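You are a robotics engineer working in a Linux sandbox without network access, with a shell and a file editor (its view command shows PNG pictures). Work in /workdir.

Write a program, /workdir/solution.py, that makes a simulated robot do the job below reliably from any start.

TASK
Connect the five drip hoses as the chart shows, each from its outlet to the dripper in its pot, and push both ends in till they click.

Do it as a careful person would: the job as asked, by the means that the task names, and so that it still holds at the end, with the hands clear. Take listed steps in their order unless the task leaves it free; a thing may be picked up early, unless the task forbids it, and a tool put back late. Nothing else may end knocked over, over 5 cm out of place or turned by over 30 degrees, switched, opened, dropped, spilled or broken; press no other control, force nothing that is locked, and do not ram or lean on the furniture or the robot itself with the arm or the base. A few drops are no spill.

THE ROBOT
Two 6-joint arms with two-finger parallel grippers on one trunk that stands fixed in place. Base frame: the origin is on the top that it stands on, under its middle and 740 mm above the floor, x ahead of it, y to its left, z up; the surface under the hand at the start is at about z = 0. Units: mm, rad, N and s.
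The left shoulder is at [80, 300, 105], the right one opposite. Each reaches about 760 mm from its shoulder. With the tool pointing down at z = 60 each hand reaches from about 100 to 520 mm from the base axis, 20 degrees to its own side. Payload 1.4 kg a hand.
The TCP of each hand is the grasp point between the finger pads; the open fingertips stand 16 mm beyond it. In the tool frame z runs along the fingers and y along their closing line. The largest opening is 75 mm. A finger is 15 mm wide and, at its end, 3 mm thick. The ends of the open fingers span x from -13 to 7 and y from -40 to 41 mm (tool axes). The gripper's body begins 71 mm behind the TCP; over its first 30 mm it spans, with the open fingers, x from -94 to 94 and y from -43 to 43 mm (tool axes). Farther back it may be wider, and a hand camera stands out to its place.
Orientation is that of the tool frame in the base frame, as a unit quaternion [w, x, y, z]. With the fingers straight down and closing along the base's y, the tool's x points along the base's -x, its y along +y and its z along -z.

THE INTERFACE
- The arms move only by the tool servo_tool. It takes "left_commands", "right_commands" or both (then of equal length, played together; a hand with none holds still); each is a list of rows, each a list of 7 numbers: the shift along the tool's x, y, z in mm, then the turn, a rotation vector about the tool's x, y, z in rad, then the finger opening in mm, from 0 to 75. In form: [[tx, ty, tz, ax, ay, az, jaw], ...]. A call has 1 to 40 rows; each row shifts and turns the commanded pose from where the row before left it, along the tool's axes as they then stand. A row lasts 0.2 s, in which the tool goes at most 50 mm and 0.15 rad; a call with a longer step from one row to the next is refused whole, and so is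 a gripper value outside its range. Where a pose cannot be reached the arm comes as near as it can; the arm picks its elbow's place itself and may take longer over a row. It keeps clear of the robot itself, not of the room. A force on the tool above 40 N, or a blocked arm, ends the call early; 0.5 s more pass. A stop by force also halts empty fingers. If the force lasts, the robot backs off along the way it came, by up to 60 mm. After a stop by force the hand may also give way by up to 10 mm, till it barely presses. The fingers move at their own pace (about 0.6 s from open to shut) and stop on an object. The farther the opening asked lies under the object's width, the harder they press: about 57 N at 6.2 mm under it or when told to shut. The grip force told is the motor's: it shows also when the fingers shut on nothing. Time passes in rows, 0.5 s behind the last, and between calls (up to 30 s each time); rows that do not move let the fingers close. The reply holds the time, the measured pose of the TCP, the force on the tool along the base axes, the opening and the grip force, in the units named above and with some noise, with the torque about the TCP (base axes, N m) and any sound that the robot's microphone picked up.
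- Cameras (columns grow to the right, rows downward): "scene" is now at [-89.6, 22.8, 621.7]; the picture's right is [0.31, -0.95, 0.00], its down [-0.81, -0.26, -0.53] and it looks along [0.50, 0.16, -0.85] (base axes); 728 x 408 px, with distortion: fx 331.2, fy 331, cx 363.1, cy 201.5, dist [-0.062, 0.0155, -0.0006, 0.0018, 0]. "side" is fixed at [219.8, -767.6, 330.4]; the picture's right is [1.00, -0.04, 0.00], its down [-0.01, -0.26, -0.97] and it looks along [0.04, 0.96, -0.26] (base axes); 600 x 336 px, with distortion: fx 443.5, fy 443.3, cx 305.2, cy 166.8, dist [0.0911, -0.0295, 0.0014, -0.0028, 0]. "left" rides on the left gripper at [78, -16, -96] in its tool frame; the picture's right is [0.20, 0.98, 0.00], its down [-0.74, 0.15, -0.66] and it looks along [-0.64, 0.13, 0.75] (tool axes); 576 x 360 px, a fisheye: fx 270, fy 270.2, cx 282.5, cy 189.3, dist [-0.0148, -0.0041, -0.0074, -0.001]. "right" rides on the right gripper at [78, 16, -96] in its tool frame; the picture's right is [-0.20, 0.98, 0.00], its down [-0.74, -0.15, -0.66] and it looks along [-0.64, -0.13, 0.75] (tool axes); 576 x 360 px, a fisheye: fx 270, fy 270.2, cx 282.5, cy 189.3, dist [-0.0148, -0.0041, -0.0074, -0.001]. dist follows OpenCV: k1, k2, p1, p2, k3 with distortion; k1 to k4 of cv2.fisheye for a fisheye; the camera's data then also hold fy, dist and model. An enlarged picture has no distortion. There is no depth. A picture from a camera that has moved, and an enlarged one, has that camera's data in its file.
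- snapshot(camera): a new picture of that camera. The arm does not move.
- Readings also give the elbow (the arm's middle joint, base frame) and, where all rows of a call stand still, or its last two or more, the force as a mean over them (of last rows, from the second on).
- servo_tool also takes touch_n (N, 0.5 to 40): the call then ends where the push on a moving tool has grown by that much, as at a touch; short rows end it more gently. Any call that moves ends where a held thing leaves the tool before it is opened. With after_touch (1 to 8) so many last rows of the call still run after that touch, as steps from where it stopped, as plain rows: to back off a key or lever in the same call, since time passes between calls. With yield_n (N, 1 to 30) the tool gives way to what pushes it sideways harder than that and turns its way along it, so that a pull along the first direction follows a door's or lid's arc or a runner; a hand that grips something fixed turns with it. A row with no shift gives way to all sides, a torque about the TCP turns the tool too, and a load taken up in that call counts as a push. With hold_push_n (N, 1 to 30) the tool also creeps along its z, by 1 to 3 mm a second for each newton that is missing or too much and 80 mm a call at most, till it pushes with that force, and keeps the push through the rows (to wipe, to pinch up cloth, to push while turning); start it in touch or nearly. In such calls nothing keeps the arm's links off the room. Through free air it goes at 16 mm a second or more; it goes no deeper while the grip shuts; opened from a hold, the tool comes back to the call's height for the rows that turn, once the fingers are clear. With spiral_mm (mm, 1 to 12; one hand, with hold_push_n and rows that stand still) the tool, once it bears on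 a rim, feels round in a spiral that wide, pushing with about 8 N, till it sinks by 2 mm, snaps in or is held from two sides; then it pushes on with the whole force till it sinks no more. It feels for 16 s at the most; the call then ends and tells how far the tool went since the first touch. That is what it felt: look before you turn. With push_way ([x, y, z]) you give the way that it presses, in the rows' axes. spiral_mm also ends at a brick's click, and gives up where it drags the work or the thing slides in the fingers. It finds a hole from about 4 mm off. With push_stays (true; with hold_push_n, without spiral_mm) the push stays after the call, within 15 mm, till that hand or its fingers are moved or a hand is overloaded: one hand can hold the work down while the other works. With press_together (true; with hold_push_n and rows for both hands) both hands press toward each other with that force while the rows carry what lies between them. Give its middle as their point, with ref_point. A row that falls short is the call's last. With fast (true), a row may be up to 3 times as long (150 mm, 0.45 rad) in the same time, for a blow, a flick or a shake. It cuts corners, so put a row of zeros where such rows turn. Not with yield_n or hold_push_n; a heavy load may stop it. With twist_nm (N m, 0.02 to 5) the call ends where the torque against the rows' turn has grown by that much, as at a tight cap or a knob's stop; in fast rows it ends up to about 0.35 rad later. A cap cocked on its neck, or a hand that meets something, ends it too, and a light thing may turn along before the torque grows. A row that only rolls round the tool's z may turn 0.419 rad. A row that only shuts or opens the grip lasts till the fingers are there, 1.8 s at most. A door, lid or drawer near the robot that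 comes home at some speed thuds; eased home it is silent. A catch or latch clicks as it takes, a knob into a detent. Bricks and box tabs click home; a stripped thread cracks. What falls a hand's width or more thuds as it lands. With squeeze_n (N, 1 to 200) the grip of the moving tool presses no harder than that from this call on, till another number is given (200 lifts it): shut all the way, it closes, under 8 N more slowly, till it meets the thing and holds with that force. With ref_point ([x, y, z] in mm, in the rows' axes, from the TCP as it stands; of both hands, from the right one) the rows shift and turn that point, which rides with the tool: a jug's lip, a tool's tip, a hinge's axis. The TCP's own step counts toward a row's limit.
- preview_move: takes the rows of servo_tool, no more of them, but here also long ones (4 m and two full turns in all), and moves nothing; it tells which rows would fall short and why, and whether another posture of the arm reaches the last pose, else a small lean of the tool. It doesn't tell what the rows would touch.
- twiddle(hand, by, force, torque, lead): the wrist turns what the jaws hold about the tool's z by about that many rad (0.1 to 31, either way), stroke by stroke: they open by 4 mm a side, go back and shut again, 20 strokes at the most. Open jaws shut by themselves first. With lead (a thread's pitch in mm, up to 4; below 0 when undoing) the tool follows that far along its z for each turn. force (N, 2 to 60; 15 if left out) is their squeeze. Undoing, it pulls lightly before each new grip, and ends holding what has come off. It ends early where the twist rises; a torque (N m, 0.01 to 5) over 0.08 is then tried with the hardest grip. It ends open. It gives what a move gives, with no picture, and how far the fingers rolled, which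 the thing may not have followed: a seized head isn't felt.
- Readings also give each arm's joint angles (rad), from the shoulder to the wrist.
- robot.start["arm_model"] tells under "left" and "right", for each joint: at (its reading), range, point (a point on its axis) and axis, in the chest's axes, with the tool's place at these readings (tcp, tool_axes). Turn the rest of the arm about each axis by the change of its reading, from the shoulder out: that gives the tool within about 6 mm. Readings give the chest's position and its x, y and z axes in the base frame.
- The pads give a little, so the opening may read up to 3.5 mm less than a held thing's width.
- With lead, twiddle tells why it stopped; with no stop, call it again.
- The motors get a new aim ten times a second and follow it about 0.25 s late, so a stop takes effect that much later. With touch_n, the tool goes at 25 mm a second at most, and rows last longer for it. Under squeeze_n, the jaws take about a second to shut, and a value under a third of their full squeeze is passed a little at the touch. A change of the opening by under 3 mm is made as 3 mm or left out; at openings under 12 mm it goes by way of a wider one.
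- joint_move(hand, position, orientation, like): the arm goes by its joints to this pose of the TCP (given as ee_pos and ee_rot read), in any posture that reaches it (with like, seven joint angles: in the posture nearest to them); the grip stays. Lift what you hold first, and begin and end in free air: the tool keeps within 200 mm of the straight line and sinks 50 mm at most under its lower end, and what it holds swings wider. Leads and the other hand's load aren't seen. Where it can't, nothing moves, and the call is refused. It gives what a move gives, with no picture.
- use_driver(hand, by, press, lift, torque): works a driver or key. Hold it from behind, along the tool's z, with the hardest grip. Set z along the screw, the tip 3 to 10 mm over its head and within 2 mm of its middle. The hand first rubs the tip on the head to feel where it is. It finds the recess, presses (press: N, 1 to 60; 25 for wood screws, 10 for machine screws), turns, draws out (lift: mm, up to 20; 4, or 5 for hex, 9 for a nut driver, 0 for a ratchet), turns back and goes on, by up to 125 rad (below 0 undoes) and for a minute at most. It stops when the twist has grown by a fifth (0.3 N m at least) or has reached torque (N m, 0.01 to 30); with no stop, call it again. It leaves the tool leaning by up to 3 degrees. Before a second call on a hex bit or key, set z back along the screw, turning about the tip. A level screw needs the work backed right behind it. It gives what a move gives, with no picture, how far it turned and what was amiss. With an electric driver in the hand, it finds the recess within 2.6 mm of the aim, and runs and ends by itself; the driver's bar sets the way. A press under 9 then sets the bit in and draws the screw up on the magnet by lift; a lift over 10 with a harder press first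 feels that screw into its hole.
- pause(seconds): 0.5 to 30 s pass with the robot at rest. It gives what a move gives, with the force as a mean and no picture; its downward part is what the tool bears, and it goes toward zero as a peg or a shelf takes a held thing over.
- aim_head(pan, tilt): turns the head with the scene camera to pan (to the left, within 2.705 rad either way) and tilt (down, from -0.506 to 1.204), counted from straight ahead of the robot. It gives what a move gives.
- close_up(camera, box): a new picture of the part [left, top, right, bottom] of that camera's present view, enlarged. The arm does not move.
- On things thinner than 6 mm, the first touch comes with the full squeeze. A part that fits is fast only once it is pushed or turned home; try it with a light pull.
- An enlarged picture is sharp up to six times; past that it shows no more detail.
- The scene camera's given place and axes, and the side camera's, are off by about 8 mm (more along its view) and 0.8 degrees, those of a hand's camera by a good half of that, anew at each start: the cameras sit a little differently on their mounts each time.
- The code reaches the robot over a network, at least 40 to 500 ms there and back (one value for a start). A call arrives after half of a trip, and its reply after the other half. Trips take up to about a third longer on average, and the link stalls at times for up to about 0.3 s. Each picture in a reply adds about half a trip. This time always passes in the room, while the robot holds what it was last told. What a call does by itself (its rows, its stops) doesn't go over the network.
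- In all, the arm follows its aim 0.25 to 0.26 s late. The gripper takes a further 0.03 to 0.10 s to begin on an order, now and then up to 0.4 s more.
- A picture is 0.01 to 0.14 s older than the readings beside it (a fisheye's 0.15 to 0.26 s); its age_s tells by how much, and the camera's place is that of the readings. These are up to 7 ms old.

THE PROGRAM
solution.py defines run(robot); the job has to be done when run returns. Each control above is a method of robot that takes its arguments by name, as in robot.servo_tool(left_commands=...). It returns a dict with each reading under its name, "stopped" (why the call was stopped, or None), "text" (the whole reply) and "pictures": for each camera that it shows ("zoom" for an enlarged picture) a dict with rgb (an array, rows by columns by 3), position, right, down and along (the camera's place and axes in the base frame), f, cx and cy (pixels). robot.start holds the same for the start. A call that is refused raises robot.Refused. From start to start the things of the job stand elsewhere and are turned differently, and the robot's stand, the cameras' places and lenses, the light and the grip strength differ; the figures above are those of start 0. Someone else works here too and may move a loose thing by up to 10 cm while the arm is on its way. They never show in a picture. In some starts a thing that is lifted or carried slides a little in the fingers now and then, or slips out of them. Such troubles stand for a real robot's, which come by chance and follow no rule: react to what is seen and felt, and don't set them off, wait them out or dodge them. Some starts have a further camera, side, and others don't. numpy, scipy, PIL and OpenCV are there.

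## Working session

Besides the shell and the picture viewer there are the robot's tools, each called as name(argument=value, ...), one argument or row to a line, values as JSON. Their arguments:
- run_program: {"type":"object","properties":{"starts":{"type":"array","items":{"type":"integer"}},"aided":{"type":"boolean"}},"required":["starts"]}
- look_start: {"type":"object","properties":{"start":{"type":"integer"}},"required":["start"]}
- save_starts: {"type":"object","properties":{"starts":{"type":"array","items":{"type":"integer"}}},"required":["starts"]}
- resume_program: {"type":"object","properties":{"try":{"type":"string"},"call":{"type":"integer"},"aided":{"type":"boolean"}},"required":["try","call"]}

Start 0 reads:
t: 0.0
left_ee_pos: [397.3, 295.8, 115.0]
left_ee_rot: [-0.007, -0.001, 1.0, -0.003]
left_wrist_force: [1.4, -0.4, 0.1]
left_ft_torque: [0.02, -0.01, 0.04]
left_grip_width: 74.9
left_grasp_force: 0.0
left_joint angles: [0.009, 0.442, 0.0, 1.326, 1.388, 1.564, 0.01]
left_elbow: [193.1, 299.0, 343.8]
right_ee_pos: [397.8, -295.3, 121.1]
right_ee_rot: [-0.012, 0.002, 1.0, 0.005]
right_wrist_force: [-0.3, 0.3, -1.1]
right_ft_torque: [0.02, 0.0, -0.02]
right_grip_width: 74.9
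right_grasp_force: 0.0
right_joint angles: [0.009, 0.454, 0.0, 1.285, 1.426, 1.562, 0.01]
right_elbow: [195.8, -299.0, 342.0]
chest position: [-0.0, -0.0, 104.9]
chest axes: [[1.0, 0.0, 0.0], [0.0, 1.0, 0.0], [0.0, 0.0, 1.0]]
head pan, tilt: [0.314, 1.018]
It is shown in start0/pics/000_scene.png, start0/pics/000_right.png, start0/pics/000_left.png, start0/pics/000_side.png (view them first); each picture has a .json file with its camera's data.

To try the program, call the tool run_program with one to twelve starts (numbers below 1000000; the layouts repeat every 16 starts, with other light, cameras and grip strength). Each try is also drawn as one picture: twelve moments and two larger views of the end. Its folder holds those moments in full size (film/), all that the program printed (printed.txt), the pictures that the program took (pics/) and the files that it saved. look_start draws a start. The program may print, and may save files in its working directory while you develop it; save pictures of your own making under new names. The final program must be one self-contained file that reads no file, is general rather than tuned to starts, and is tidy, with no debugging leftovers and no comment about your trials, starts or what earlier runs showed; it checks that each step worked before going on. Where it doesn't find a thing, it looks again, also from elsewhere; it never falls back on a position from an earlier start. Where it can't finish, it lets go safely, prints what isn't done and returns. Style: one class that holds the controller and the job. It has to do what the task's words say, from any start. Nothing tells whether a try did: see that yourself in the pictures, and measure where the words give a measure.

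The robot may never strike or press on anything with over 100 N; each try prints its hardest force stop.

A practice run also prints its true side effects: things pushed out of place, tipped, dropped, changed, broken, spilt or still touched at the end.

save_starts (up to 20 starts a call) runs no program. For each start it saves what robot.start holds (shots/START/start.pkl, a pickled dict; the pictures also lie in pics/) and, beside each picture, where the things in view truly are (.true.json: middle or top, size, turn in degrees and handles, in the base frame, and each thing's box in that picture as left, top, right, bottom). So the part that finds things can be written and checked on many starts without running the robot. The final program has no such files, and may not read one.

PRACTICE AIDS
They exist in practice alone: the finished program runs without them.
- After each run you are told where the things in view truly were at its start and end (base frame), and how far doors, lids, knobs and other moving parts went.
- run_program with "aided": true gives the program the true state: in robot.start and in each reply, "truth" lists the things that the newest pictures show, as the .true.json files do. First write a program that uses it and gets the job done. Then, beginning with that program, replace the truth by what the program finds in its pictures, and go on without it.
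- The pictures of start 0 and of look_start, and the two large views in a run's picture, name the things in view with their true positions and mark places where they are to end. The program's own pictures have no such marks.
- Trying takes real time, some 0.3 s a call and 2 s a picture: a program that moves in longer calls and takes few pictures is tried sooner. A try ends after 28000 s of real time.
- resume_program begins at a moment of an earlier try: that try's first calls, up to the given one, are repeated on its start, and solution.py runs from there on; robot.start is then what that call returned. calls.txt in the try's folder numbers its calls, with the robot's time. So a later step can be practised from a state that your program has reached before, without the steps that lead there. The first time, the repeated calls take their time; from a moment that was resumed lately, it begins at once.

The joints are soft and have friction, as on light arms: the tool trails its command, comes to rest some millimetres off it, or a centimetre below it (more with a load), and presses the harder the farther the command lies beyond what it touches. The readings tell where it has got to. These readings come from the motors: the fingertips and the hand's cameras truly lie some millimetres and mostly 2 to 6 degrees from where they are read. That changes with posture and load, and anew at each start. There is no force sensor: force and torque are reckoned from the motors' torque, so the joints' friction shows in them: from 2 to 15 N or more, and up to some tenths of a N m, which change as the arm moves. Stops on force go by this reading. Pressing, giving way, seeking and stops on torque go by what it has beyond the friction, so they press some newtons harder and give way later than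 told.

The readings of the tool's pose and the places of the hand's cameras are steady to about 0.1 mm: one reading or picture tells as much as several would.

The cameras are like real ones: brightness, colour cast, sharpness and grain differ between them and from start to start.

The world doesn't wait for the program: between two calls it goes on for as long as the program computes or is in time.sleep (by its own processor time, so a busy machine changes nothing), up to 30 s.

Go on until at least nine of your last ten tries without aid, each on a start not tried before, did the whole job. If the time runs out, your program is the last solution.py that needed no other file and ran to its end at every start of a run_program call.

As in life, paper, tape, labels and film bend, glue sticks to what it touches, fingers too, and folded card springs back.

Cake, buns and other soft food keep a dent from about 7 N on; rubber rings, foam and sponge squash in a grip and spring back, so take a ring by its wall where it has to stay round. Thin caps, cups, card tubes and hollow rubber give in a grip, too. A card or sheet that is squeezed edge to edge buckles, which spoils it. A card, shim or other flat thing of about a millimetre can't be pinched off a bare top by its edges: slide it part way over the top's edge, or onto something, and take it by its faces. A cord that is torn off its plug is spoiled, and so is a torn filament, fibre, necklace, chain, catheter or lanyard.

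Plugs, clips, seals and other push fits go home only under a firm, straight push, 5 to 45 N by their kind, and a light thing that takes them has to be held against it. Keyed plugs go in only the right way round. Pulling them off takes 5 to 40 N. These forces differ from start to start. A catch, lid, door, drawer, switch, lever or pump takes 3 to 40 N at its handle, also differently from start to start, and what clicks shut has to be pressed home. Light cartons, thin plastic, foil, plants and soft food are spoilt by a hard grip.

```bash
cd /workdir; ls -laR . | head -60; nproc; free -g; python3 -c "import cv2, numpy, scipy; print(cv2.__version__, numpy.__version__, scipy.__version__)"; python3 --version; pip list 2>/dev/null
```

```text
.:
total 16
drwxr-xr-x  4 agent agent 4096 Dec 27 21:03 .
drwxr-xr-x 22 root  root  4096 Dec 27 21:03 ..
drwxr-xr-x  2 agent agent 4096 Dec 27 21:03 pics
drwxr-xr-x  3 agent agent 4096 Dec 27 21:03 start0

./pics:
total 8
drwxr-xr-x 2 agent agent 4096 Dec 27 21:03 .
drwxr-xr-x 4 agent agent 4096 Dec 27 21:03 ..

./start0:
total 12
drwxr-xr-x 3 agent agent 4096 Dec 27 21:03 .
drwxr-xr-x 4 agent agent 4096 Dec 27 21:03 ..
drwxr-xr-x 2 agent agent 4096 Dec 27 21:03 pics

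./start0/pics:
total 1344
drwxr-xr-x 2 agent agent   4096 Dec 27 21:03 .
drwxr-xr-x 3 agent agent   4096 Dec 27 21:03 ..
-rw-r--r-- 1 agent agent    274 Jan  1  1970 000_left.json
-rw-r--r-- 1 agent agent 313995 Jan  1  1970 000_left.png
-rw-r--r-- 1 agent agent    275 Jan  1  1970 000_right.json
-rw-r--r-- 1 agent agent 280894 Jan  1  1970 000_right.png
-rw-r--r-- 1 agent agent    270 Jan  1  1970 000_scene.json
-rw-r--r-- 1 agent agent 456029 Jan  1  1970 000_scene.png
-rw-r--r-- 1 agent agent    275 Jan  1  1970 000_side.json
-rw-r--r-- 1 agent agent 292981 Jan  1  1970 000_side.png
2
               total        used        free      shared  buff/cache   available
Mem:               3           0           3           0           0           3
Swap:              0           0           0
4.12.0 2.3.5 1.16.1
Python 3.13.15
```

View /workdir/start0/pics/000_scene.png

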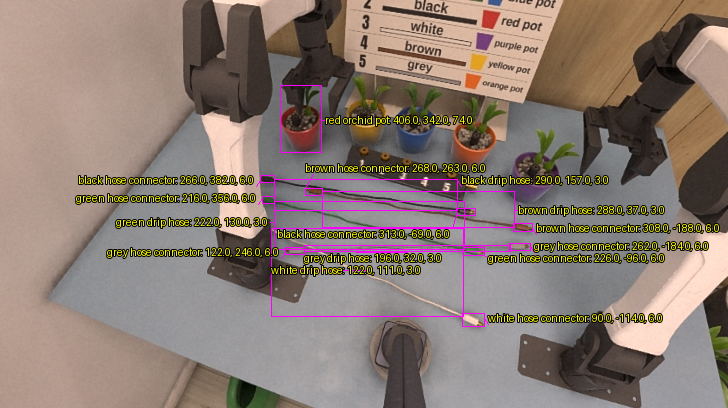

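View /workdir/start0/pics/000_right.png

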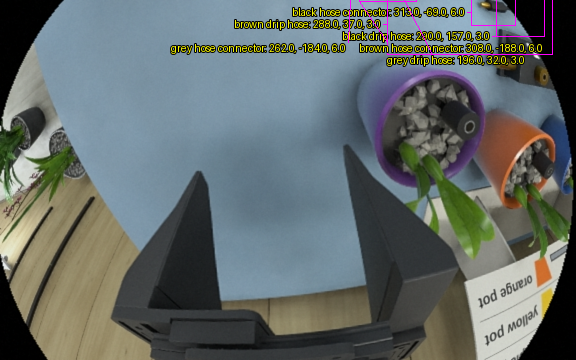

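View /workdir/start0/pics/000_left.png

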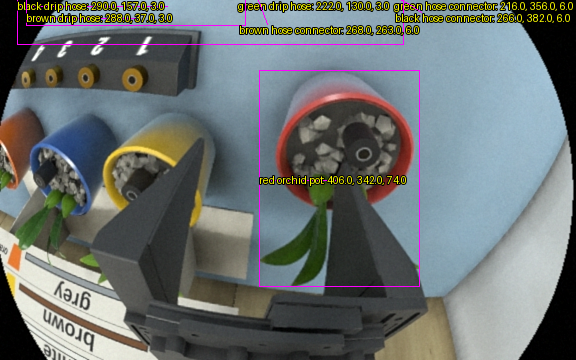

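View /workdir/start0/pics/000_side.png

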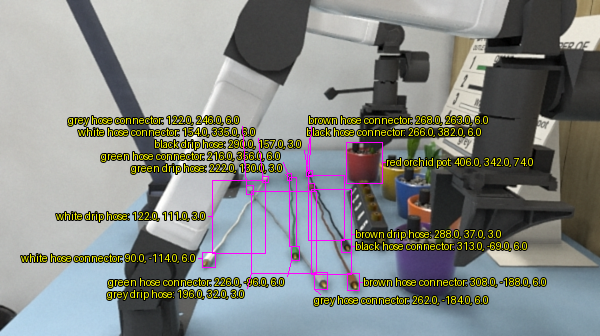

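save_starts(
  starts=[0,1,2,3,4,5,6,7,8,9,10,11,12,13,14,15],
)

```text
shots/0: start.pkl, pics/000_scene.true.json, pics/000_right.true.json, pics/000_left.true.json, pics/000_side.true.json
shots/1: start.pkl, pics/000_scene.true.json, pics/000_right.true.json, pics/000_left.true.json, pics/000_side.true.json
shots/2: start.pkl, pics/000_scene.true.json, pics/000_right.true.json, pics/000_left.true.json, pics/000_side.true.json
shots/3: start.pkl, pics/000_scene.true.json, pics/000_right.true.json, pics/000_left.true.json, pics/000_side.true.json
shots/4: start.pkl, pics/000_scene.true.json, pics/000_right.true.json, pics/000_left.true.json, pics/000_side.true.json
shots/5: start.pkl, pics/000_scene.true.json, pics/000_right.true.json, pics/000_left.true.json, pics/000_side.true.json
shots/6: start.pkl, pics/000_scene.true.json, pics/000_right.true.json, pics/000_left.true.json, pics/000_side.true.json
shots/7: start.pkl, pics/000_scene.true.json, pics/000_right.true.json, pics/000_left.true.json, pics/000_side.true.json
shots/8: start.pkl, pics/000_scene.true.json, pics/000_right.true.json, pics/000_left.true.json, pics/000_side.true.json
shots/9: start.pkl, pics/000_scene.true.json, pics/000_right.true.json, pics/000_left.true.json, pics/000_side.true.json
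shots/10: start.pkl, pics/000_scene.true.json, pics/000_right.true.json, pics/000_left.true.json, pics/000_side.true.json
shots/11: start.pkl, pics/000_scene.true.json, pics/000_right.true.json, pics/000_left.true.json, pics/000_side.true.json
shots/12: start.pkl, pics/000_scene.true.json, pics/000_right.true.json, pics/000_left.true.json, pics/000_side.true.json
shots/13: start.pkl, pics/000_scene.true.json, pics/000_right.true.json, pics/000_left.true.json, pics/000_side.true.json
shots/14: start.pkl, pics/000_scene.true.json, pics/000_right.true.json, pics/000_left.true.json, pics/000_side.true.json
shots/15: start.pkl, pics/000_scene.true.json, pics/000_right.true.json, pics/000_left.true.json, pics/000_side.true.json
```

```bash
cd /workdir; cat start0/pics/*.json; ls -R shots | head -40
```

```text
{"position": [320.7, 280.0, 212.2], "right": [-0.2034, 0.9791, -0.0025], "down": [0.7472, 0.1568, 0.6458], "along": [0.6327, 0.1296, -0.7635], "f": 270.0, "cx": 282.5, "cy": 189.3, "fy": 270.2, "dist": [-0.0148, -0.0041, -0.0074, -0.001], "model": "fisheye", "age_s": 0.173}{"position": [321.4, -280.3, 219.8], "right": [0.2075, 0.9783, 0.0048], "down": [0.7532, -0.1629, 0.6373], "along": [0.6242, -0.1287, -0.7706], "f": 270.0, "cx": 282.5, "cy": 189.3, "fy": 270.2, "dist": [-0.0148, -0.0041, -0.0074, -0.001], "model": "fisheye", "age_s": 0.247}{"position": [-89.6, 22.8, 621.7], "right": [0.3084, -0.9512, 0.0], "down": [-0.8095, -0.2625, -0.5251], "along": [0.4995, 0.162, -0.851], "f": 331.2, "cx": 363.1, "cy": 201.5, "fy": 331.0, "dist": [-0.062, 0.0155, -0.0006, 0.0018, 0], "model": "radial", "age_s": 0.114}{"position": [219.8, -767.6, 330.4], "right": [0.9993, -0.0378, 0.0], "down": [-0.0099, -0.2616, -0.9651], "along": [0.0365, 0.9644, -0.2617], "f": 443.5, "cx": 305.2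, "cy": 166.8, "fy": 443.3, "dist": [0.0911, -0.0295, 0.0014, -0.0028, 0], "model": "radial", "age_s": 0.089}shots:
0
1
10
11
12
13
14
15
2
3
4
5
6
7
8
9

shots/0:
pics
start.pkl

shots/0/pics:
000_left.json
000_left.png
000_left.true.json
000_right.json
000_right.png
000_right.true.json
000_scene.json
000_scene.png
000_scene.true.json
000_side.json
000_side.png
000_side.true.json

shots/1:
pics
start.pkl
```

```bash
cd /workdir; cat shots/0/pics/000_scene.true.json; echo; cat shots/0/pics/000_left.true.json; python3 -c "
import pickle
d=pickle.load(open('shots/0/start.pkl','rb'))
for k,v in d.items():
    if k=='pictures':
        for c,p in v.items(): print(c,{a:(b if a!='rgb' else b.shape) for a,b in p.items()})
    else: print(k,repr(v))
"
```

```text
{"time_s": 0.0, "things": [{"name": "green drip hose", "centre": [222.0, 130.0, 3.0], "corners": [[225.0, -78.0, 6.0], [216.0, 338.0, 6.0], [216.0, 338.0, 6.0], [225.0, -78.0, 6.0]], "top_z": 6.0, "box": [274, 201, 464, 249]}, {"name": "green hose connector", "centre": [216.0, 356.0, 6.0], "size": [12.0, 12.0, 39.0], "yaw": -179.0, "tilt": 90, "foot_top_z": [0.0, 12.0], "box": [262, 196, 274, 203]}, {"name": "green hose connector", "centre": [226.0, -96.0, 6.0], "size": [12.0, 12.0, 39.0], "yaw": -172.0, "tilt": 90, "foot_top_z": [0.0, 12.0], "box": [463, 247, 484, 255]}, {"name": "black drip hose", "centre": [290.0, 157.0, 3.0], "corners": [[311.0, -50.0, 6.0], [268.0, 364.0, 6.0], [268.0, 364.0, 6.0], [311.0, -50.0, 6.0]], "top_z": 6.0, "box": [274, 179, 457, 210]}, {"name": "black hose connector", "centre": [266.0, 382.0, 6.0], "size": [12.0, 12.0, 39.0], "yaw": -175.0, "tilt": 90, "foot_top_z": [0.0, 12.0], "box": [260, 175, 274, 182]}, {"name": "black hose connector", "centre": [313.0, -69.0, 6.0], "size": [12.0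, 12.0, 39.0], "yaw": -175.0, "tilt": 90, "foot_top_z": [0.0, 12.0], "box": [456, 208, 475, 215]}, {"name": "white drip hose", "centre": [122.0, 111.0, 3.0], "corners": [[151.0, 317.0, 6.0], [151.0, 317.0, 6.0], [93.0, -95.0, 6.0], [93.0, -95.0, 6.0]], "top_z": 6.0, "box": [271, 228, 463, 316]}, {"name": "white hose connector", "centre": [154.0, 335.0, 6.0], "size": [12.0, 12.0, 39.0], "yaw": 171.0, "tilt": 90, "foot_top_z": [0.0, 12.0]}, {"name": "white hose connector", "centre": [90.0, -114.0, 6.0], "size": [12.0, 12.0, 39.0], "yaw": 172.0, "tilt": 90, "foot_top_z": [0.0, 12.0], "box": [462, 313, 484, 326]}, {"name": "brown drip hose", "centre": [288.0, 37.0, 3.0], "corners": [[306.0, -170.0, 6.0], [269.0, 244.0, 6.0], [269.0, 244.0, 6.0], [306.0, -170.0, 6.0]], "top_z": 6.0, "box": [322, 191, 514, 227]}, {"name": "brown hose connector", "centre": [268.0, 263.0, 6.0], "size": [12.0, 12.0, 39.0], "yaw": -175.0, "tilt": 90, "foot_top_z": [0.0, 12.0], "box": [305, 188, 322, 195]}, {"name": "brown hose connector", "centre": [308.0, -188.0, 6.0], "size": [12.0, 12.0, 39.0], "yaw": -175.0, "tilt": 90, "foot_top_z": [0.0, 12.0], "box": [513, 223, 532, 231]}, {"name": "grey drip hose", "centre": [196.0, 32.0, 3.0], "corners": [[257.0, -167.0, 6.0], [128.0, 229.0, 6.0], [128.0, 229.0, 6.0], [257.0, -167.0, 6.0]], "top_z": 7.0, "box": [304, 245, 510, 251]}, {"name": "grey hose connector", "centre": [122.0, 246.0, 6.0], "size": [12.0, 12.0, 39.0], "yaw": -89.0, "tilt": 90, "foot_top_z": [0.0, 12.0], "box": [285, 247, 304, 254]}, {"name": "grey hose connector", "centre": [262.0, -184.0, 6.0], "size": [12.0, 12.0, 39.0], "yaw": -164.0, "tilt": 90, "foot_top_z": [0.0, 12.0], "box": [509, 243, 530, 250]}, {"name": "red orchid pot", "centre": [406.0, 342.0, 74.0], "size": [95.0, 92.0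, 149.0], "yaw": -89.0, "tilt": 0, "foot_top_z": [0.0, 149.0], "box": [280, 85, 321, 152]}]}
{"time_s": 0.0, "things": [{"name": "green drip hose", "centre": [222.0, 130.0, 3.0], "corners": [[225.0, -78.0, 6.0], [216.0, 338.0, 6.0], [216.0, 338.0, 6.0], [225.0, -78.0, 6.0]], "top_z": 6.0, "box": [238, -101, 381, -85]}, {"name": "green hose connector", "centre": [216.0, 356.0, 6.0], "size": [12.0, 12.0, 39.0], "yaw": -179.0, "tilt": 90, "foot_top_z": [0.0, 12.0], "box": [372, -94, 431, -63]}, {"name": "green hose connector", "centre": [226.0, -96.0, 6.0], "size": [12.0, 12.0, 39.0], "yaw": -172.0, "tilt": 90, "foot_top_z": [0.0, 12.0]}, {"name": "black drip hose", "centre": [290.0, 157.0, 3.0], "corners": [[311.0, -50.0, 6.0], [268.0, 364.0, 6.0], [268.0, 364.0, 6.0], [311.0, -50.0, 6.0]], "top_z": 6.0, "box": [17, -51, 403, 44]}, {"name": "black hose connector", "centre": [266.0, 382.0, 6.0], "size": [12.0, 12.0, 39.0], "yaw": -175.0, "tilt": 90, "foot_top_z": [0.0, 12.0], "box": [395, -37, 448, -5]}, {"name": "black hose connector", "centre": [313.0, -69.0, 6.0], "size": [12.0, 12.0, 39.0], "yaw": -175.0, "tilt": 90, "foot_top_z": [0.0, 12.0]}, {"name": "white drip hose", "centre": [122.0, 111.0, 3.0], "corners": [[151.0, 317.0, 6.0], [151.0, 317.0, 6.0], [93.0, -95.0, 6.0], [93.0, -95.0, 6.0]], "top_z": 6.0}, {"name": "white hose connector", "centre": [154.0, 335.0, 6.0], "size": [12.0, 12.0, 39.0], "yaw": 171.0, "tilt": 90, "foot_top_z": [0.0, 12.0]}, {"name": "white hose connector", "centre": [90.0, -114.0, 6.0], "size": [12.0, 12.0, 39.0], "yaw": 172.0, "tilt": 90, "foot_top_z": [0.0, 12.0]}, {"name": "brown drip hose", "centre": [288.0, 37.0, 3.0], "corners": [[306.0, -170.0, 6.0], [269.0, 244.0, 6.0], [269.0, 244.0, 6.0], [306.0, -170.0, 6.0]], "top_z": 6.0, "box":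 [26, -76, 245, 25]}, {"name": "brown hose connector", "centre": [268.0, 263.0, 6.0], "size": [12.0, 12.0, 39.0], "yaw": -175.0, "tilt": 90, "foot_top_z": [0.0, 12.0], "box": [239, -68, 296, -51]}, {"name": "brown hose connector", "centre": [308.0, -188.0, 6.0], "size": [12.0, 12.0, 39.0], "yaw": -175.0, "tilt": 90, "foot_top_z": [0.0, 12.0]}, {"name": "grey drip hose", "centre": [196.0, 32.0, 3.0], "corners": [[257.0, -167.0, 6.0], [128.0, 229.0, 6.0], [128.0, 229.0, 6.0], [257.0, -167.0, 6.0]], "top_z": 7.0}, {"name": "grey hose connector", "centre": [122.0, 246.0, 6.0], "size": [12.0, 12.0, 39.0], "yaw": -89.0, "tilt": 90, "foot_top_z": [0.0, 12.0]}, {"name": "grey hose connector", "centre": [262.0, -184.0, 6.0], "size": [12.0, 12.0, 39.0], "yaw": -164.0, "tilt": 90, "foot_top_z": [0.0, 12.0]}, {"name": "red orchid pot", "centre": [406.0, 342.0, 74.0], "size": [95.0, 92.0, 149.0], "yaw": -89.0, "tilt": 0, "foot_top_z": [0.0, 149.0], "box": [259, 70, 419, 286]}]}stopped None
text 't: 0.0\nleft_ee_pos: [397.3, 295.8, 115.0]\nleft_ee_rot: [-0.007, -0.001, 1.0, -0.003]\nleft_wrist_force: [1.4, -0.4, 0.1]\nleft_ft_torque: [0.02, -0.01, 0.04]\nleft_grip_width: 74.9\nleft_grasp_force: 0.0\nleft_joint angles: [0.009, 0.442, 0.0, 1.326, 1.388, 1.564, 0.01]\nleft_elbow: [193.1, 299.0, 343.8]\nright_ee_pos: [397.8, -295.3, 121.1]\nright_ee_rot: [-0.012, 0.002, 1.0, 0.005]\nright_wrist_force: [-0.3, 0.3, -1.1]\nright_ft_torque: [0.02, 0.0, -0.02]\nright_grip_width: 74.9\nright_grasp_force: 0.0\nright_joint angles: [0.009, 0.454, 0.0, 1.285, 1.426, 1.562, 0.01]\nright_elbow: [195.8, -299.0, 342.0]\nchest position: [-0.0, -0.0, 104.9]\nchest axes: [[1.0, 0.0, 0.0], [0.0, 1.0, 0.0], [0.0, 0.0, 1.0]]\nhead pan, tilt: [0.314, 1.018]'
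t 0.0
left_ee_pos [397.3, 295.8, 115.0]
left_ee_rot [-0.007, -0.001, 1.0, -0.003]
left_wrist_force [1.4, -0.4, 0.1]
left_ft_torque [0.02, -0.01, 0.04]
left_grip_width 74.9
left_grasp_force 0.0
left_joint angles [0.009, 0.442, 0.0, 1.326, 1.388, 1.564, 0.01]
left_elbow [193.1, 299.0, 343.8]
right_ee_pos [397.8, -295.3, 121.1]
right_ee_rot [-0.012, 0.002, 1.0, 0.005]
right_wrist_force [-0.3, 0.3, -1.1]
right_ft_torque [0.02, 0.0, -0.02]
right_grip_width 74.9
right_grasp_force 0.0
right_joint angles [0.009, 0.454, 0.0, 1.285, 1.426, 1.562, 0.01]
right_elbow [195.8, -299.0, 342.0]
chest position [-0.0, -0.0, 104.9]
chest axes [[1.0, 0.0, 0.0], [0.0, 1.0, 0.0], [0.0, 0.0, 1.0]]
head pan, tilt [0.314, 1.018]
scene {'position': array([-89.6,  22.8, 621.7]), 'right': array([ 0.3084, -0.9512,  0.    ]), 'down': array([-0.8095, -0.2625, -0.5251]), 'along': array([ 0.4995,  0.162 , -0.851 ]), 'f': 331.2, 'cx': 363.1, 'cy': 201.5, 'fy': 331.0, 'dist': array([-0.062 ,  0.0155, -0.0006,  0.0018,  0.    ]), 'model': 'radial', 'age_s': 0.114, 'rgb': (408, 728, 3)}
right {'position': array([ 321.4, -280.3,  219.8]), 'right': array([0.2075, 0.9783, 0.0048]), 'down': array([ 0.7532, -0.1629,  0.6373]), 'along': array([ 0.6242, -0.1287, -0.7706]), 'f': 270.0, 'cx': 282.5, 'cy': 189.3, 'fy': 270.2, 'dist': array([-0.0148, -0.0041, -0.0074, -0.001 ]), 'model': 'fisheye', 'age_s': 0.247, 'rgb': (360, 576, 3)}
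left {'position': array([320.7, 280. , 212.2]), 'right': array([-0.2034,  0.9791, -0.0025]), 'down': array([0.7472, 0.1568, 0.6458]), 'along': array([ 0.6327,  0.1296, -0.7635]), 'f': 270.0, 'cx': 282.5, 'cy': 189.3, 'fy': 270.2, 'dist': array([-0.0148, -0.0041, -0.0074, -0.001 ]), 'model': 'fisheye', 'age_s': 0.173, 'rgb': (360, 576, 3)}
side {'position': array([ 219.8, -767.6,  330.4]), 'right': array([ 0.9993, -0.0378,  0.    ]), 'down': array([-0.0099, -0.2616, -0.9651]), 'along': array([ 0.0365,  0.9644, -0.2617]), 'f': 443.5, 'cx': 305.2, 'cy': 166.8, 'fy': 443.3, 'dist': array([ 0.0911, -0.0295,  0.0014, -0.0028,  0.    ]), 'model': 'radial', 'age_s': 0.089, 'rgb': (336, 600, 3)}
arm_model {'left': {'at': [0.00855, 0.44104, 0.0, 1.32715, 1.38701, 1.56451, 0.01082], 'range': [[-2.58309, 3.01942], [-1.53589, 2.05949], [0.0, 0.0], [0.03491, 3.05433], [-1.53589, 1.53589], [0.03491, 3.10669], [-2.05949, 2.05949]], 'point': [[60.0, 300.0, -40.9], [80.0, 299.8, 0.0], [80.0, 299.8, 0.0], [192.7, 298.8, 238.8], [444.7, 296.7, 249.6], [483.2, 296.4, 175.0], [443.2, 296.5, 140.3]], 'axis': [[0.0, 0.0, -1.0], [0.0085, 1.0, 0.0], [0.0, 0.0, 0.0], [0.0085, 1.0, 0.0], [0.0085, 1.0, 0.0], [0.9999, -0.0085, -0.0136], [0.0136, 0.0061, 0.9999]], 'slides': [False, False, False, False, False, False, False], 'tcp': [397.4, 295.6, 9.9], 'tool_axes': [[-0.9999, -0.0022, 0.0136], [-0.0023, 1.0, -0.0061], [-0.0136, -0.0061, -0.9999]]}, 'right': {'at': [0.0082, 0.45466, 0.0, 1.28491, 1.42628, 1.56137, 0.01117], 'range': [[-2.58309, 3.01942], [-1.53589, 2.05949], [0.0, 0.0], [0.03491, 3.05433], [-1.53589, 1.53589], [0.03491, 3.10669], [-2.05949, 2.05949]], 'point': [[60.0, -300.0, -40.9], [80.0, -299.8, 0.0], [80.0, -299.8, 0.0], [195.9, -298.9, 237.2], [447.5, -296.8, 255.2], [485.2, -296.5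, 180.3], [444.9, -296.5, 146.0]], 'axis': [[0.0, 0.0, 1.0], [-0.0083, 1.0, 0.0], [0.0, 0.0, 0.0], [-0.0083, 1.0, 0.0], [-0.0083, 1.0, 0.0], [-0.9997, -0.0083, 0.0241], [-0.0242, 0.0091, -0.9997]], 'slides': [False, False, False, False, False, False, False], 'tcp': [397.7, -295.2, 16.1], 'tool_axes': [[-0.9997, 0.0029, 0.0242], [0.0031, 1.0, 0.0091], [-0.0242, 0.0091, -0.9997]]}}
```

```bash
cd /workdir; mkdir -p tmp; cat > tmp/mont.py <<'E'
import cv2, sys, numpy as np
def mont(files, cols, out, scale=1.0):
    ims=[cv2.imread(f) for f in files]
    ims=[cv2.resize(i,None,fx=scale,fy=scale,interpolation=cv2.INTER_AREA if scale<1 else cv2.INTER_CUBIC) for i in ims]
    h=max(i.shape[0] for i in ims); w=max(i.shape[1] for i in ims)
    rows=(len(ims)+cols-1)//cols
    M=np.zeros((rows*h,cols*w,3),np.uint8)
    for k,i in enumerate(ims):
        M[k//cols*h:k//cols*h+i.shape[0],k%cols*w:k%cols*w+i.shape[1]]=i
    cv2.imwrite(out,M)
if __name__=='__main__':
    mont(sys.argv[4:],int(sys.argv[2]),sys.argv[1],float(sys.argv[3]))
E
python3 tmp/mont.py tmp/a.png 2 1 shots/{0,1,2,3,4,5}/pics/000_scene.png; python3 tmp/mont.py tmp/b.png 2 1 shots/{6,7,8,9,10,11}/pics/000_scene.png;  python3 tmp/mont.py tmp/c.png 2 1 shots/{12,13,14,15}/pics/000_scene.png
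```

```text
(no output)
```

View /workdir/tmp/a.png

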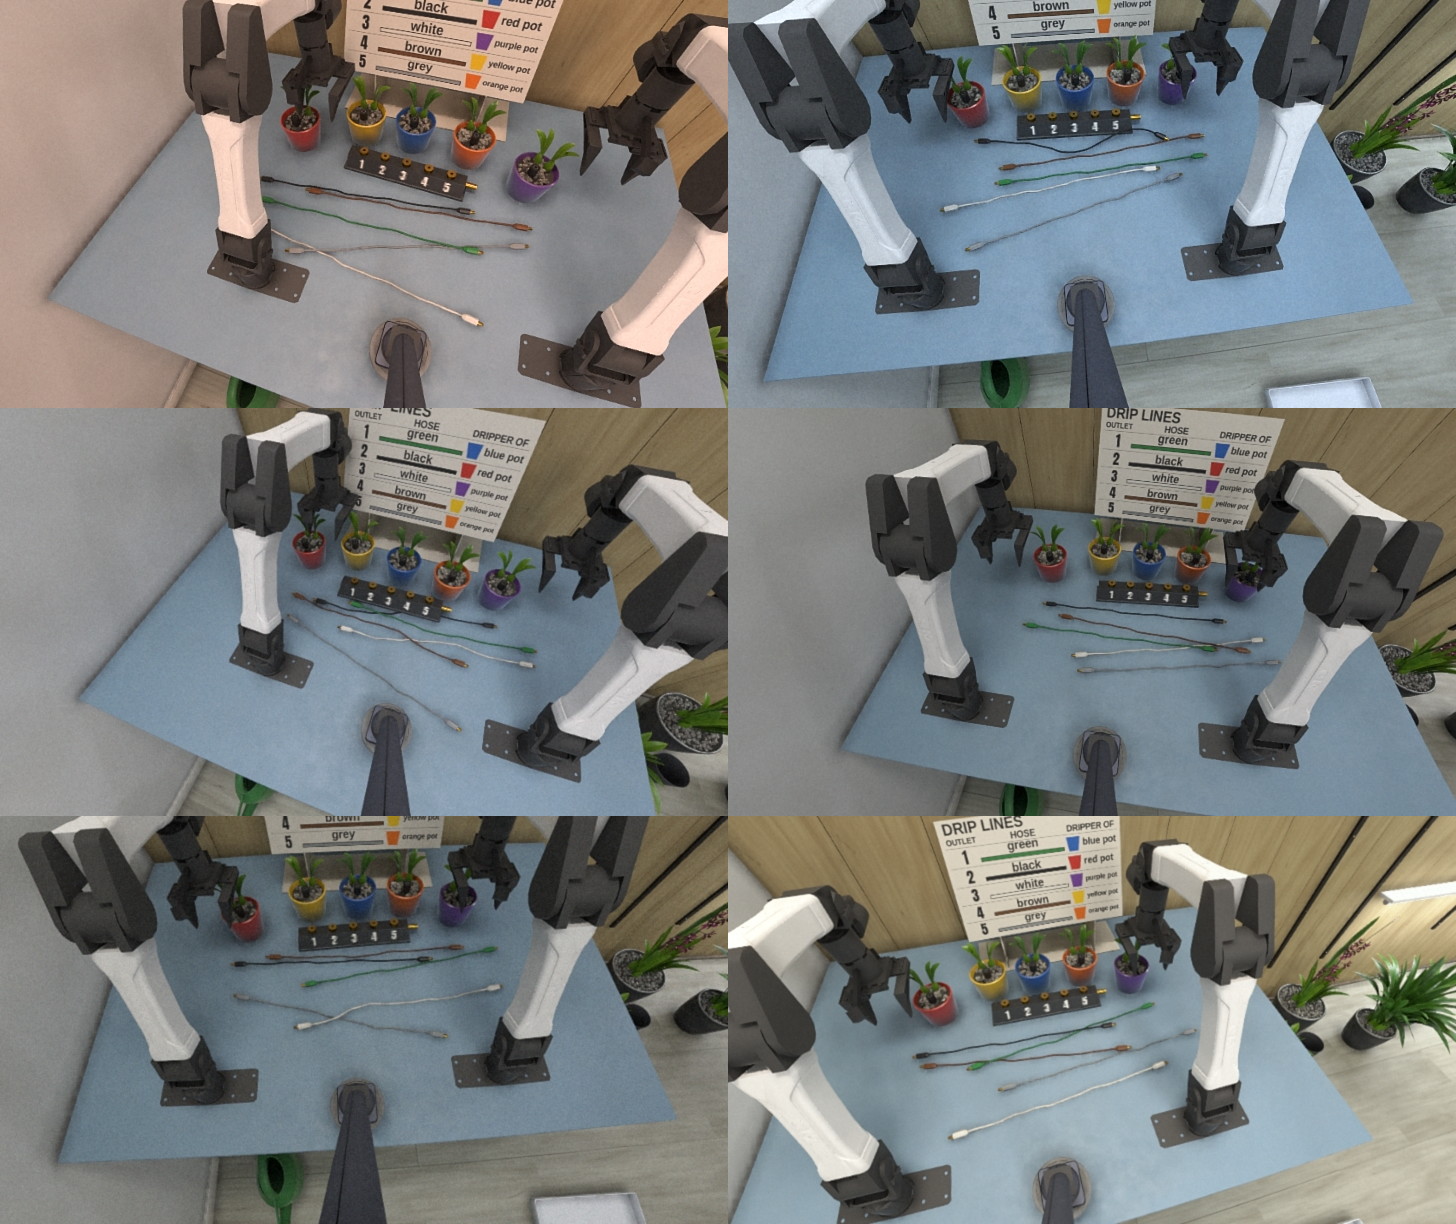

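View /workdir/tmp/b.png

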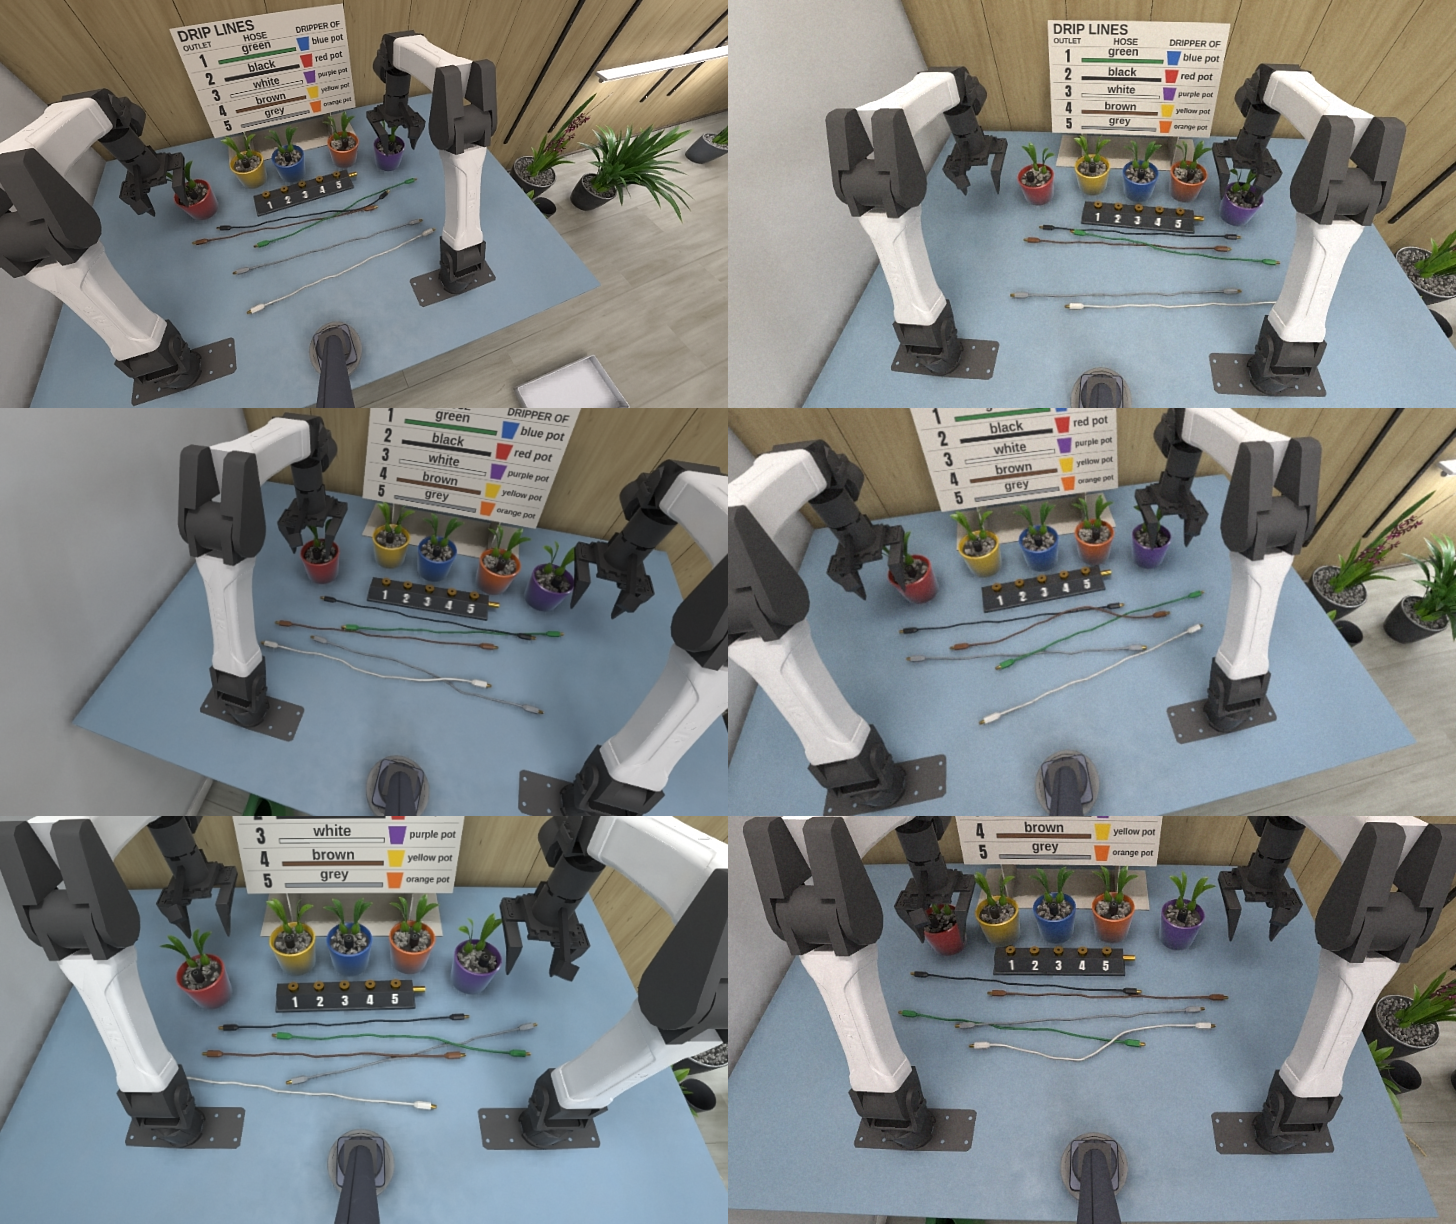

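View /workdir/tmp/c.png

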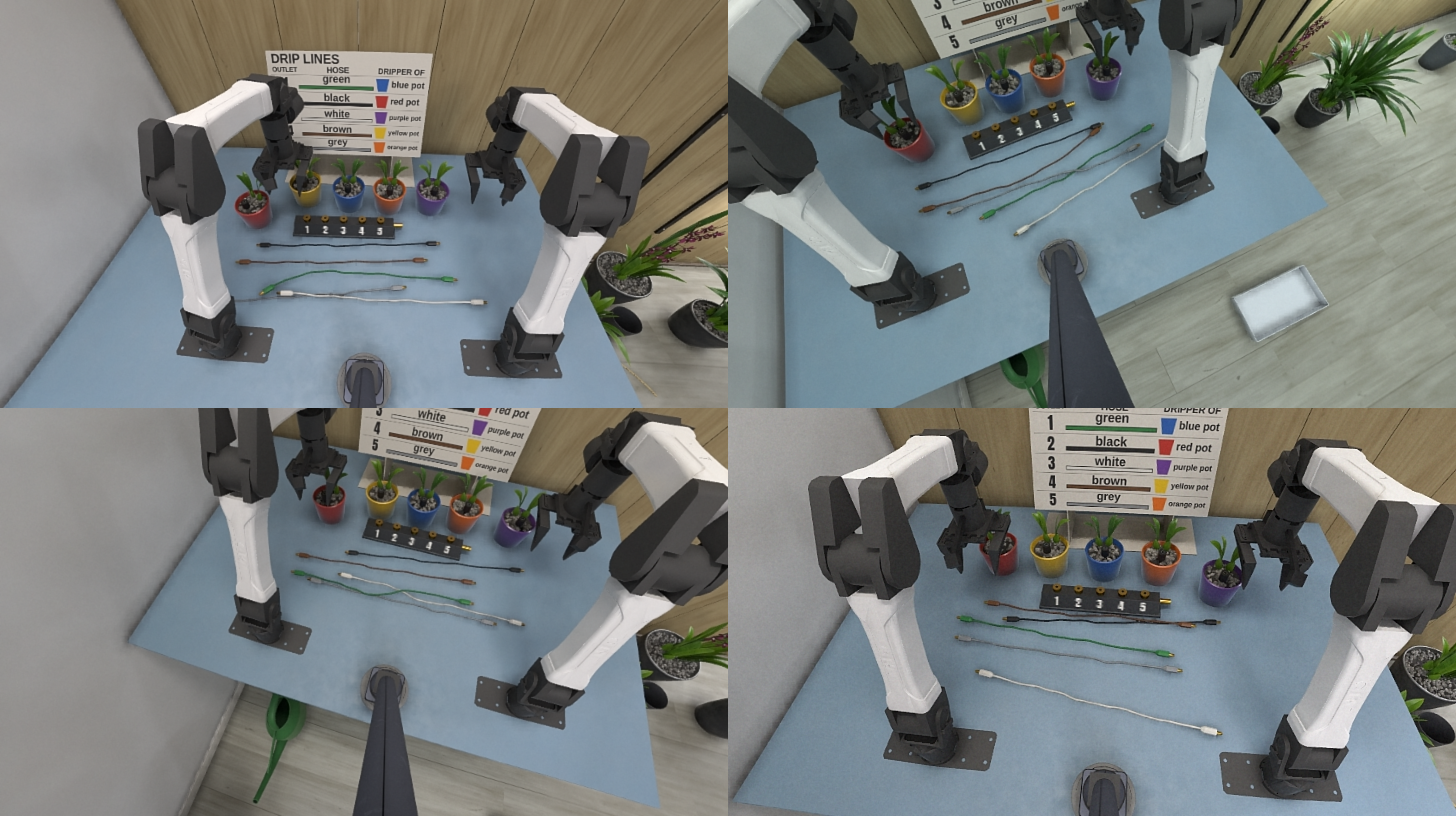

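```bash
cd /workdir; cat > solution.py <<'E'
import numpy as np, json
def run(robot):
    print(json.dumps(robot.start.get('truth'), default=str))
    print([a for a in dir(robot) if not a.startswith('_')])
    r=robot.aim_head(pan=0.0, tilt=0.9)
    print(r['text']); print(r.keys(), r['pictures'].keys())
    r=robot.snapshot(camera='scene')
    print(r['text'])
    for box in ([250,150,370,220],[330,150,450,220],[240,100,360,170],[330,100,450,170],[180,190,300,260],[400,190,520,260],[250,0,470,130]):
        r=robot.close_up(camera='scene', box=box)
        p=r['pictures']['zoom']
        print({a:(b if a!='rgb' else b.shape) for a,b in p.items()})
    for box in ([330,170,430,270],[270,230,370,300],[350,200,450,300]):
        r=robot.close_up(camera='side', box=box)
    for box in ([300,100,420,200],[60,30,180,110]):
        r=robot.close_up(camera='left', box=box)
        p=r['pictures']['zoom']
        print({a:(b if a!='rgb' else b.shape) for a,b in p.items()})
    print(r['text'])
E
```

```text
(no output)
```

run_program(
  starts=[0],
  aided=true,
)

```text
start 0: the program ran to its end; ended at 4 s after 14 calls; force stops 0; side effects: none; picture: runs/002_start0/film.png
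truly, at the start (base frame, mm): green drip hose middle [222.0, 130.0, 3.0]; green hose connector middle [216.0, 356.0, 6.0], turned -179.0 degrees; green hose connector middle [226.0, -96.0, 6.0], turned -172.0 degrees; black drip hose middle [290.0, 157.0, 3.0]; black hose connector middle [266.0, 382.0, 6.0], turned -175.0 degrees; black hose connector middle [313.0, -69.0, 6.0], turned -175.0 degrees; white drip hose middle [122.0, 111.0, 3.0]; white hose connector middle [154.0, 335.0, 6.0], turned 171.0 degrees; white hose connector middle [90.0, -114.0, 6.0], turned 172.0 degrees; brown drip hose middle [288.0, 37.0, 3.0]; brown hose connector middle [268.0, 263.0, 6.0], turned -175.0 degrees; brown hose connector middle [308.0, -188.0, 6.0], turned -175.0 degrees; grey drip hose middle [196.0, 32.0, 3.0]; grey hose connector middle [122.0, 246.0, 6.0], turned -89.0 degrees; grey hose connector middle [262.0, -184.0, 6.0], turned -164.0 degrees; red orchid pot middle [406.0, 342.0, 74.0], turned -89.0 degrees
truly, at the end (base frame, mm): green drip hose middle [222.0, 130.0, 3.0]; green hose connector middle [216.0, 356.0, 6.0], turned -179.0 degrees; green hose connector middle [226.0, -96.0, 6.0], turned -172.0 degrees; black drip hose middle [290.0, 157.0, 3.0]; black hose connector middle [266.0, 382.0, 6.0], turned -175.0 degrees; black hose connector middle [313.0, -69.0, 6.0], turned -175.0 degrees; white drip hose middle [122.0, 111.0, 3.0]; white hose connector middle [154.0, 335.0, 6.0], turned 171.0 degrees; white hose connector middle [90.0, -114.0, 6.0], turned 172.0 degrees; brown drip hose middle [288.0, 37.0, 3.0]; brown hose connector middle [268.0, 263.0, 6.0], turned -175.0 degrees; brown hose connector middle [308.0, -188.0, 6.0], turned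 -175.0 degrees; grey drip hose middle [196.0, 32.0, 3.0]; grey hose connector middle [122.0, 246.0, 6.0], turned -89.0 degrees; grey hose connector middle [262.0, -184.0, 6.0], turned -164.0 degrees; red orchid pot middle [406.0, 342.0, 74.0], turned -89.0 degrees
)
taken
{'position': array([-7.790e+01,  1.000e-01,  6.309e+02]), 'right': array([ 0.0011, -1.    ,  0.    ]), 'down': array([-0.7828, -0.0009, -0.6223]), 'along': array([ 6.223e-01,  7.000e-04, -7.828e-01]), 'f': 1913.8, 'cx': 674.1, 'cy': 300.5, 'age_s': 0.093, 'rgb': (409, 728, 3)}
{'position': array([-7.790e+01,  1.000e-01,  6.309e+02]), 'right': array([ 0.0011, -1.    ,  0.    ]), 'down': array([-0.7828, -0.0009, -0.6223]), 'along': array([ 6.223e-01,  7.000e-04, -7.828e-01]), 'f': 1923.3, 'cx': 207.0, 'cy': 300.4, 'age_s': 0.113, 'rgb': (409, 728, 3)}
{'position': array([-7.790e+01,  1.000e-01,  6.309e+02]), 'right': array([ 0.0011, -1.    ,  0.    ]), 'down': array([-0.7828, -0.0009, -0.6223]), 'along': array([ 6.223e-01,  7.000e-04, -7.828e-01]), 'f': 1892.7, 'cx': 730.4, 'cy': 589.0, 'age_s': 0.087, 'rgb': (409, 728, 3)}
{'position': array([-7.790e+01,  1.000e-01,  6.309e+02]), 'right': array([ 0.0011, -1.    ,  0.    ]), 'down': array([-0.7828, -0.0009, -0.6223]), 'along': array([ 6.223e-01,  7.000e-04, -7.828e-01]), 'f': 1911.4, 'cx': 207.8, 'cy': 590.8, 'age_s': 0.107, 'rgb': (409, 728, 3)}
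{'position': array([-7.790e+01,  1.000e-01,  6.309e+02]), 'right': array([ 0.0011, -1.    ,  0.    ]), 'down': array([-0.7828, -0.0009, -0.6223]), 'along': array([ 6.223e-01,  7.000e-04, -7.828e-01]), 'f': 1888.1, 'cx': 1078.6, 'cy': 66.7, 'age_s': 0.104, 'rgb': (409, 728, 3)}
{'position': array([-7.790e+01,  1.000e-01,  6.309e+02]), 'right': array([ 0.0011, -1.    ,  0.    ]), 'down': array([-0.7828, -0.0009, -0.6223]), 'along': array([ 6.223e-01,  7.000e-04, -7.828e-01]), 'f': 1906.7, 'cx': -199.8, 'cy': 66.9, 'age_s': 0.115, 'rgb': (409, 728, 3)}
{'position': array([-7.790e+01,  1.000e-01,  6.309e+02]), 'right': array([ 0.0011, -1.    ,  0.    ]), 'down': array([-0.7828, -0.0009, -0.6223]), 'along': array([ 6.223e-01,  7.000e-04, -7.828e-01]), 'f': 997.6, 'cx': 375.0, 'cy': 624.5, 'age_s': 0.112, 'rgb': (409, 728, 3)}
{'position': array([320.7, 279.8, 212.2]), 'right': array([-0.2028,  0.9792, -0.0027]), 'down': array([0.7472, 0.1565, 0.6459]), 'along': array([ 0.633 ,  0.1291, -0.7634]), 'f': 1102.2, 'cx': -72.0, 'cy': 474.0, 'age_s': 0.179, 'rgb': (576, 576, 3)}
{'position': array([320.7, 279.8, 212.2]), 'right': array([-0.2028,  0.9792, -0.0027]), 'down': array([0.7472, 0.1565, 0.6459]), 'along': array([ 0.633 ,  0.1291, -0.7634]), 'f': 578.8, 'cx': 815.1, 'cy': 672.0, 'age_s': 0.173, 'rgb': (576, 576, 3)}
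2.14 times; it has an f, cx and cy of its own
```

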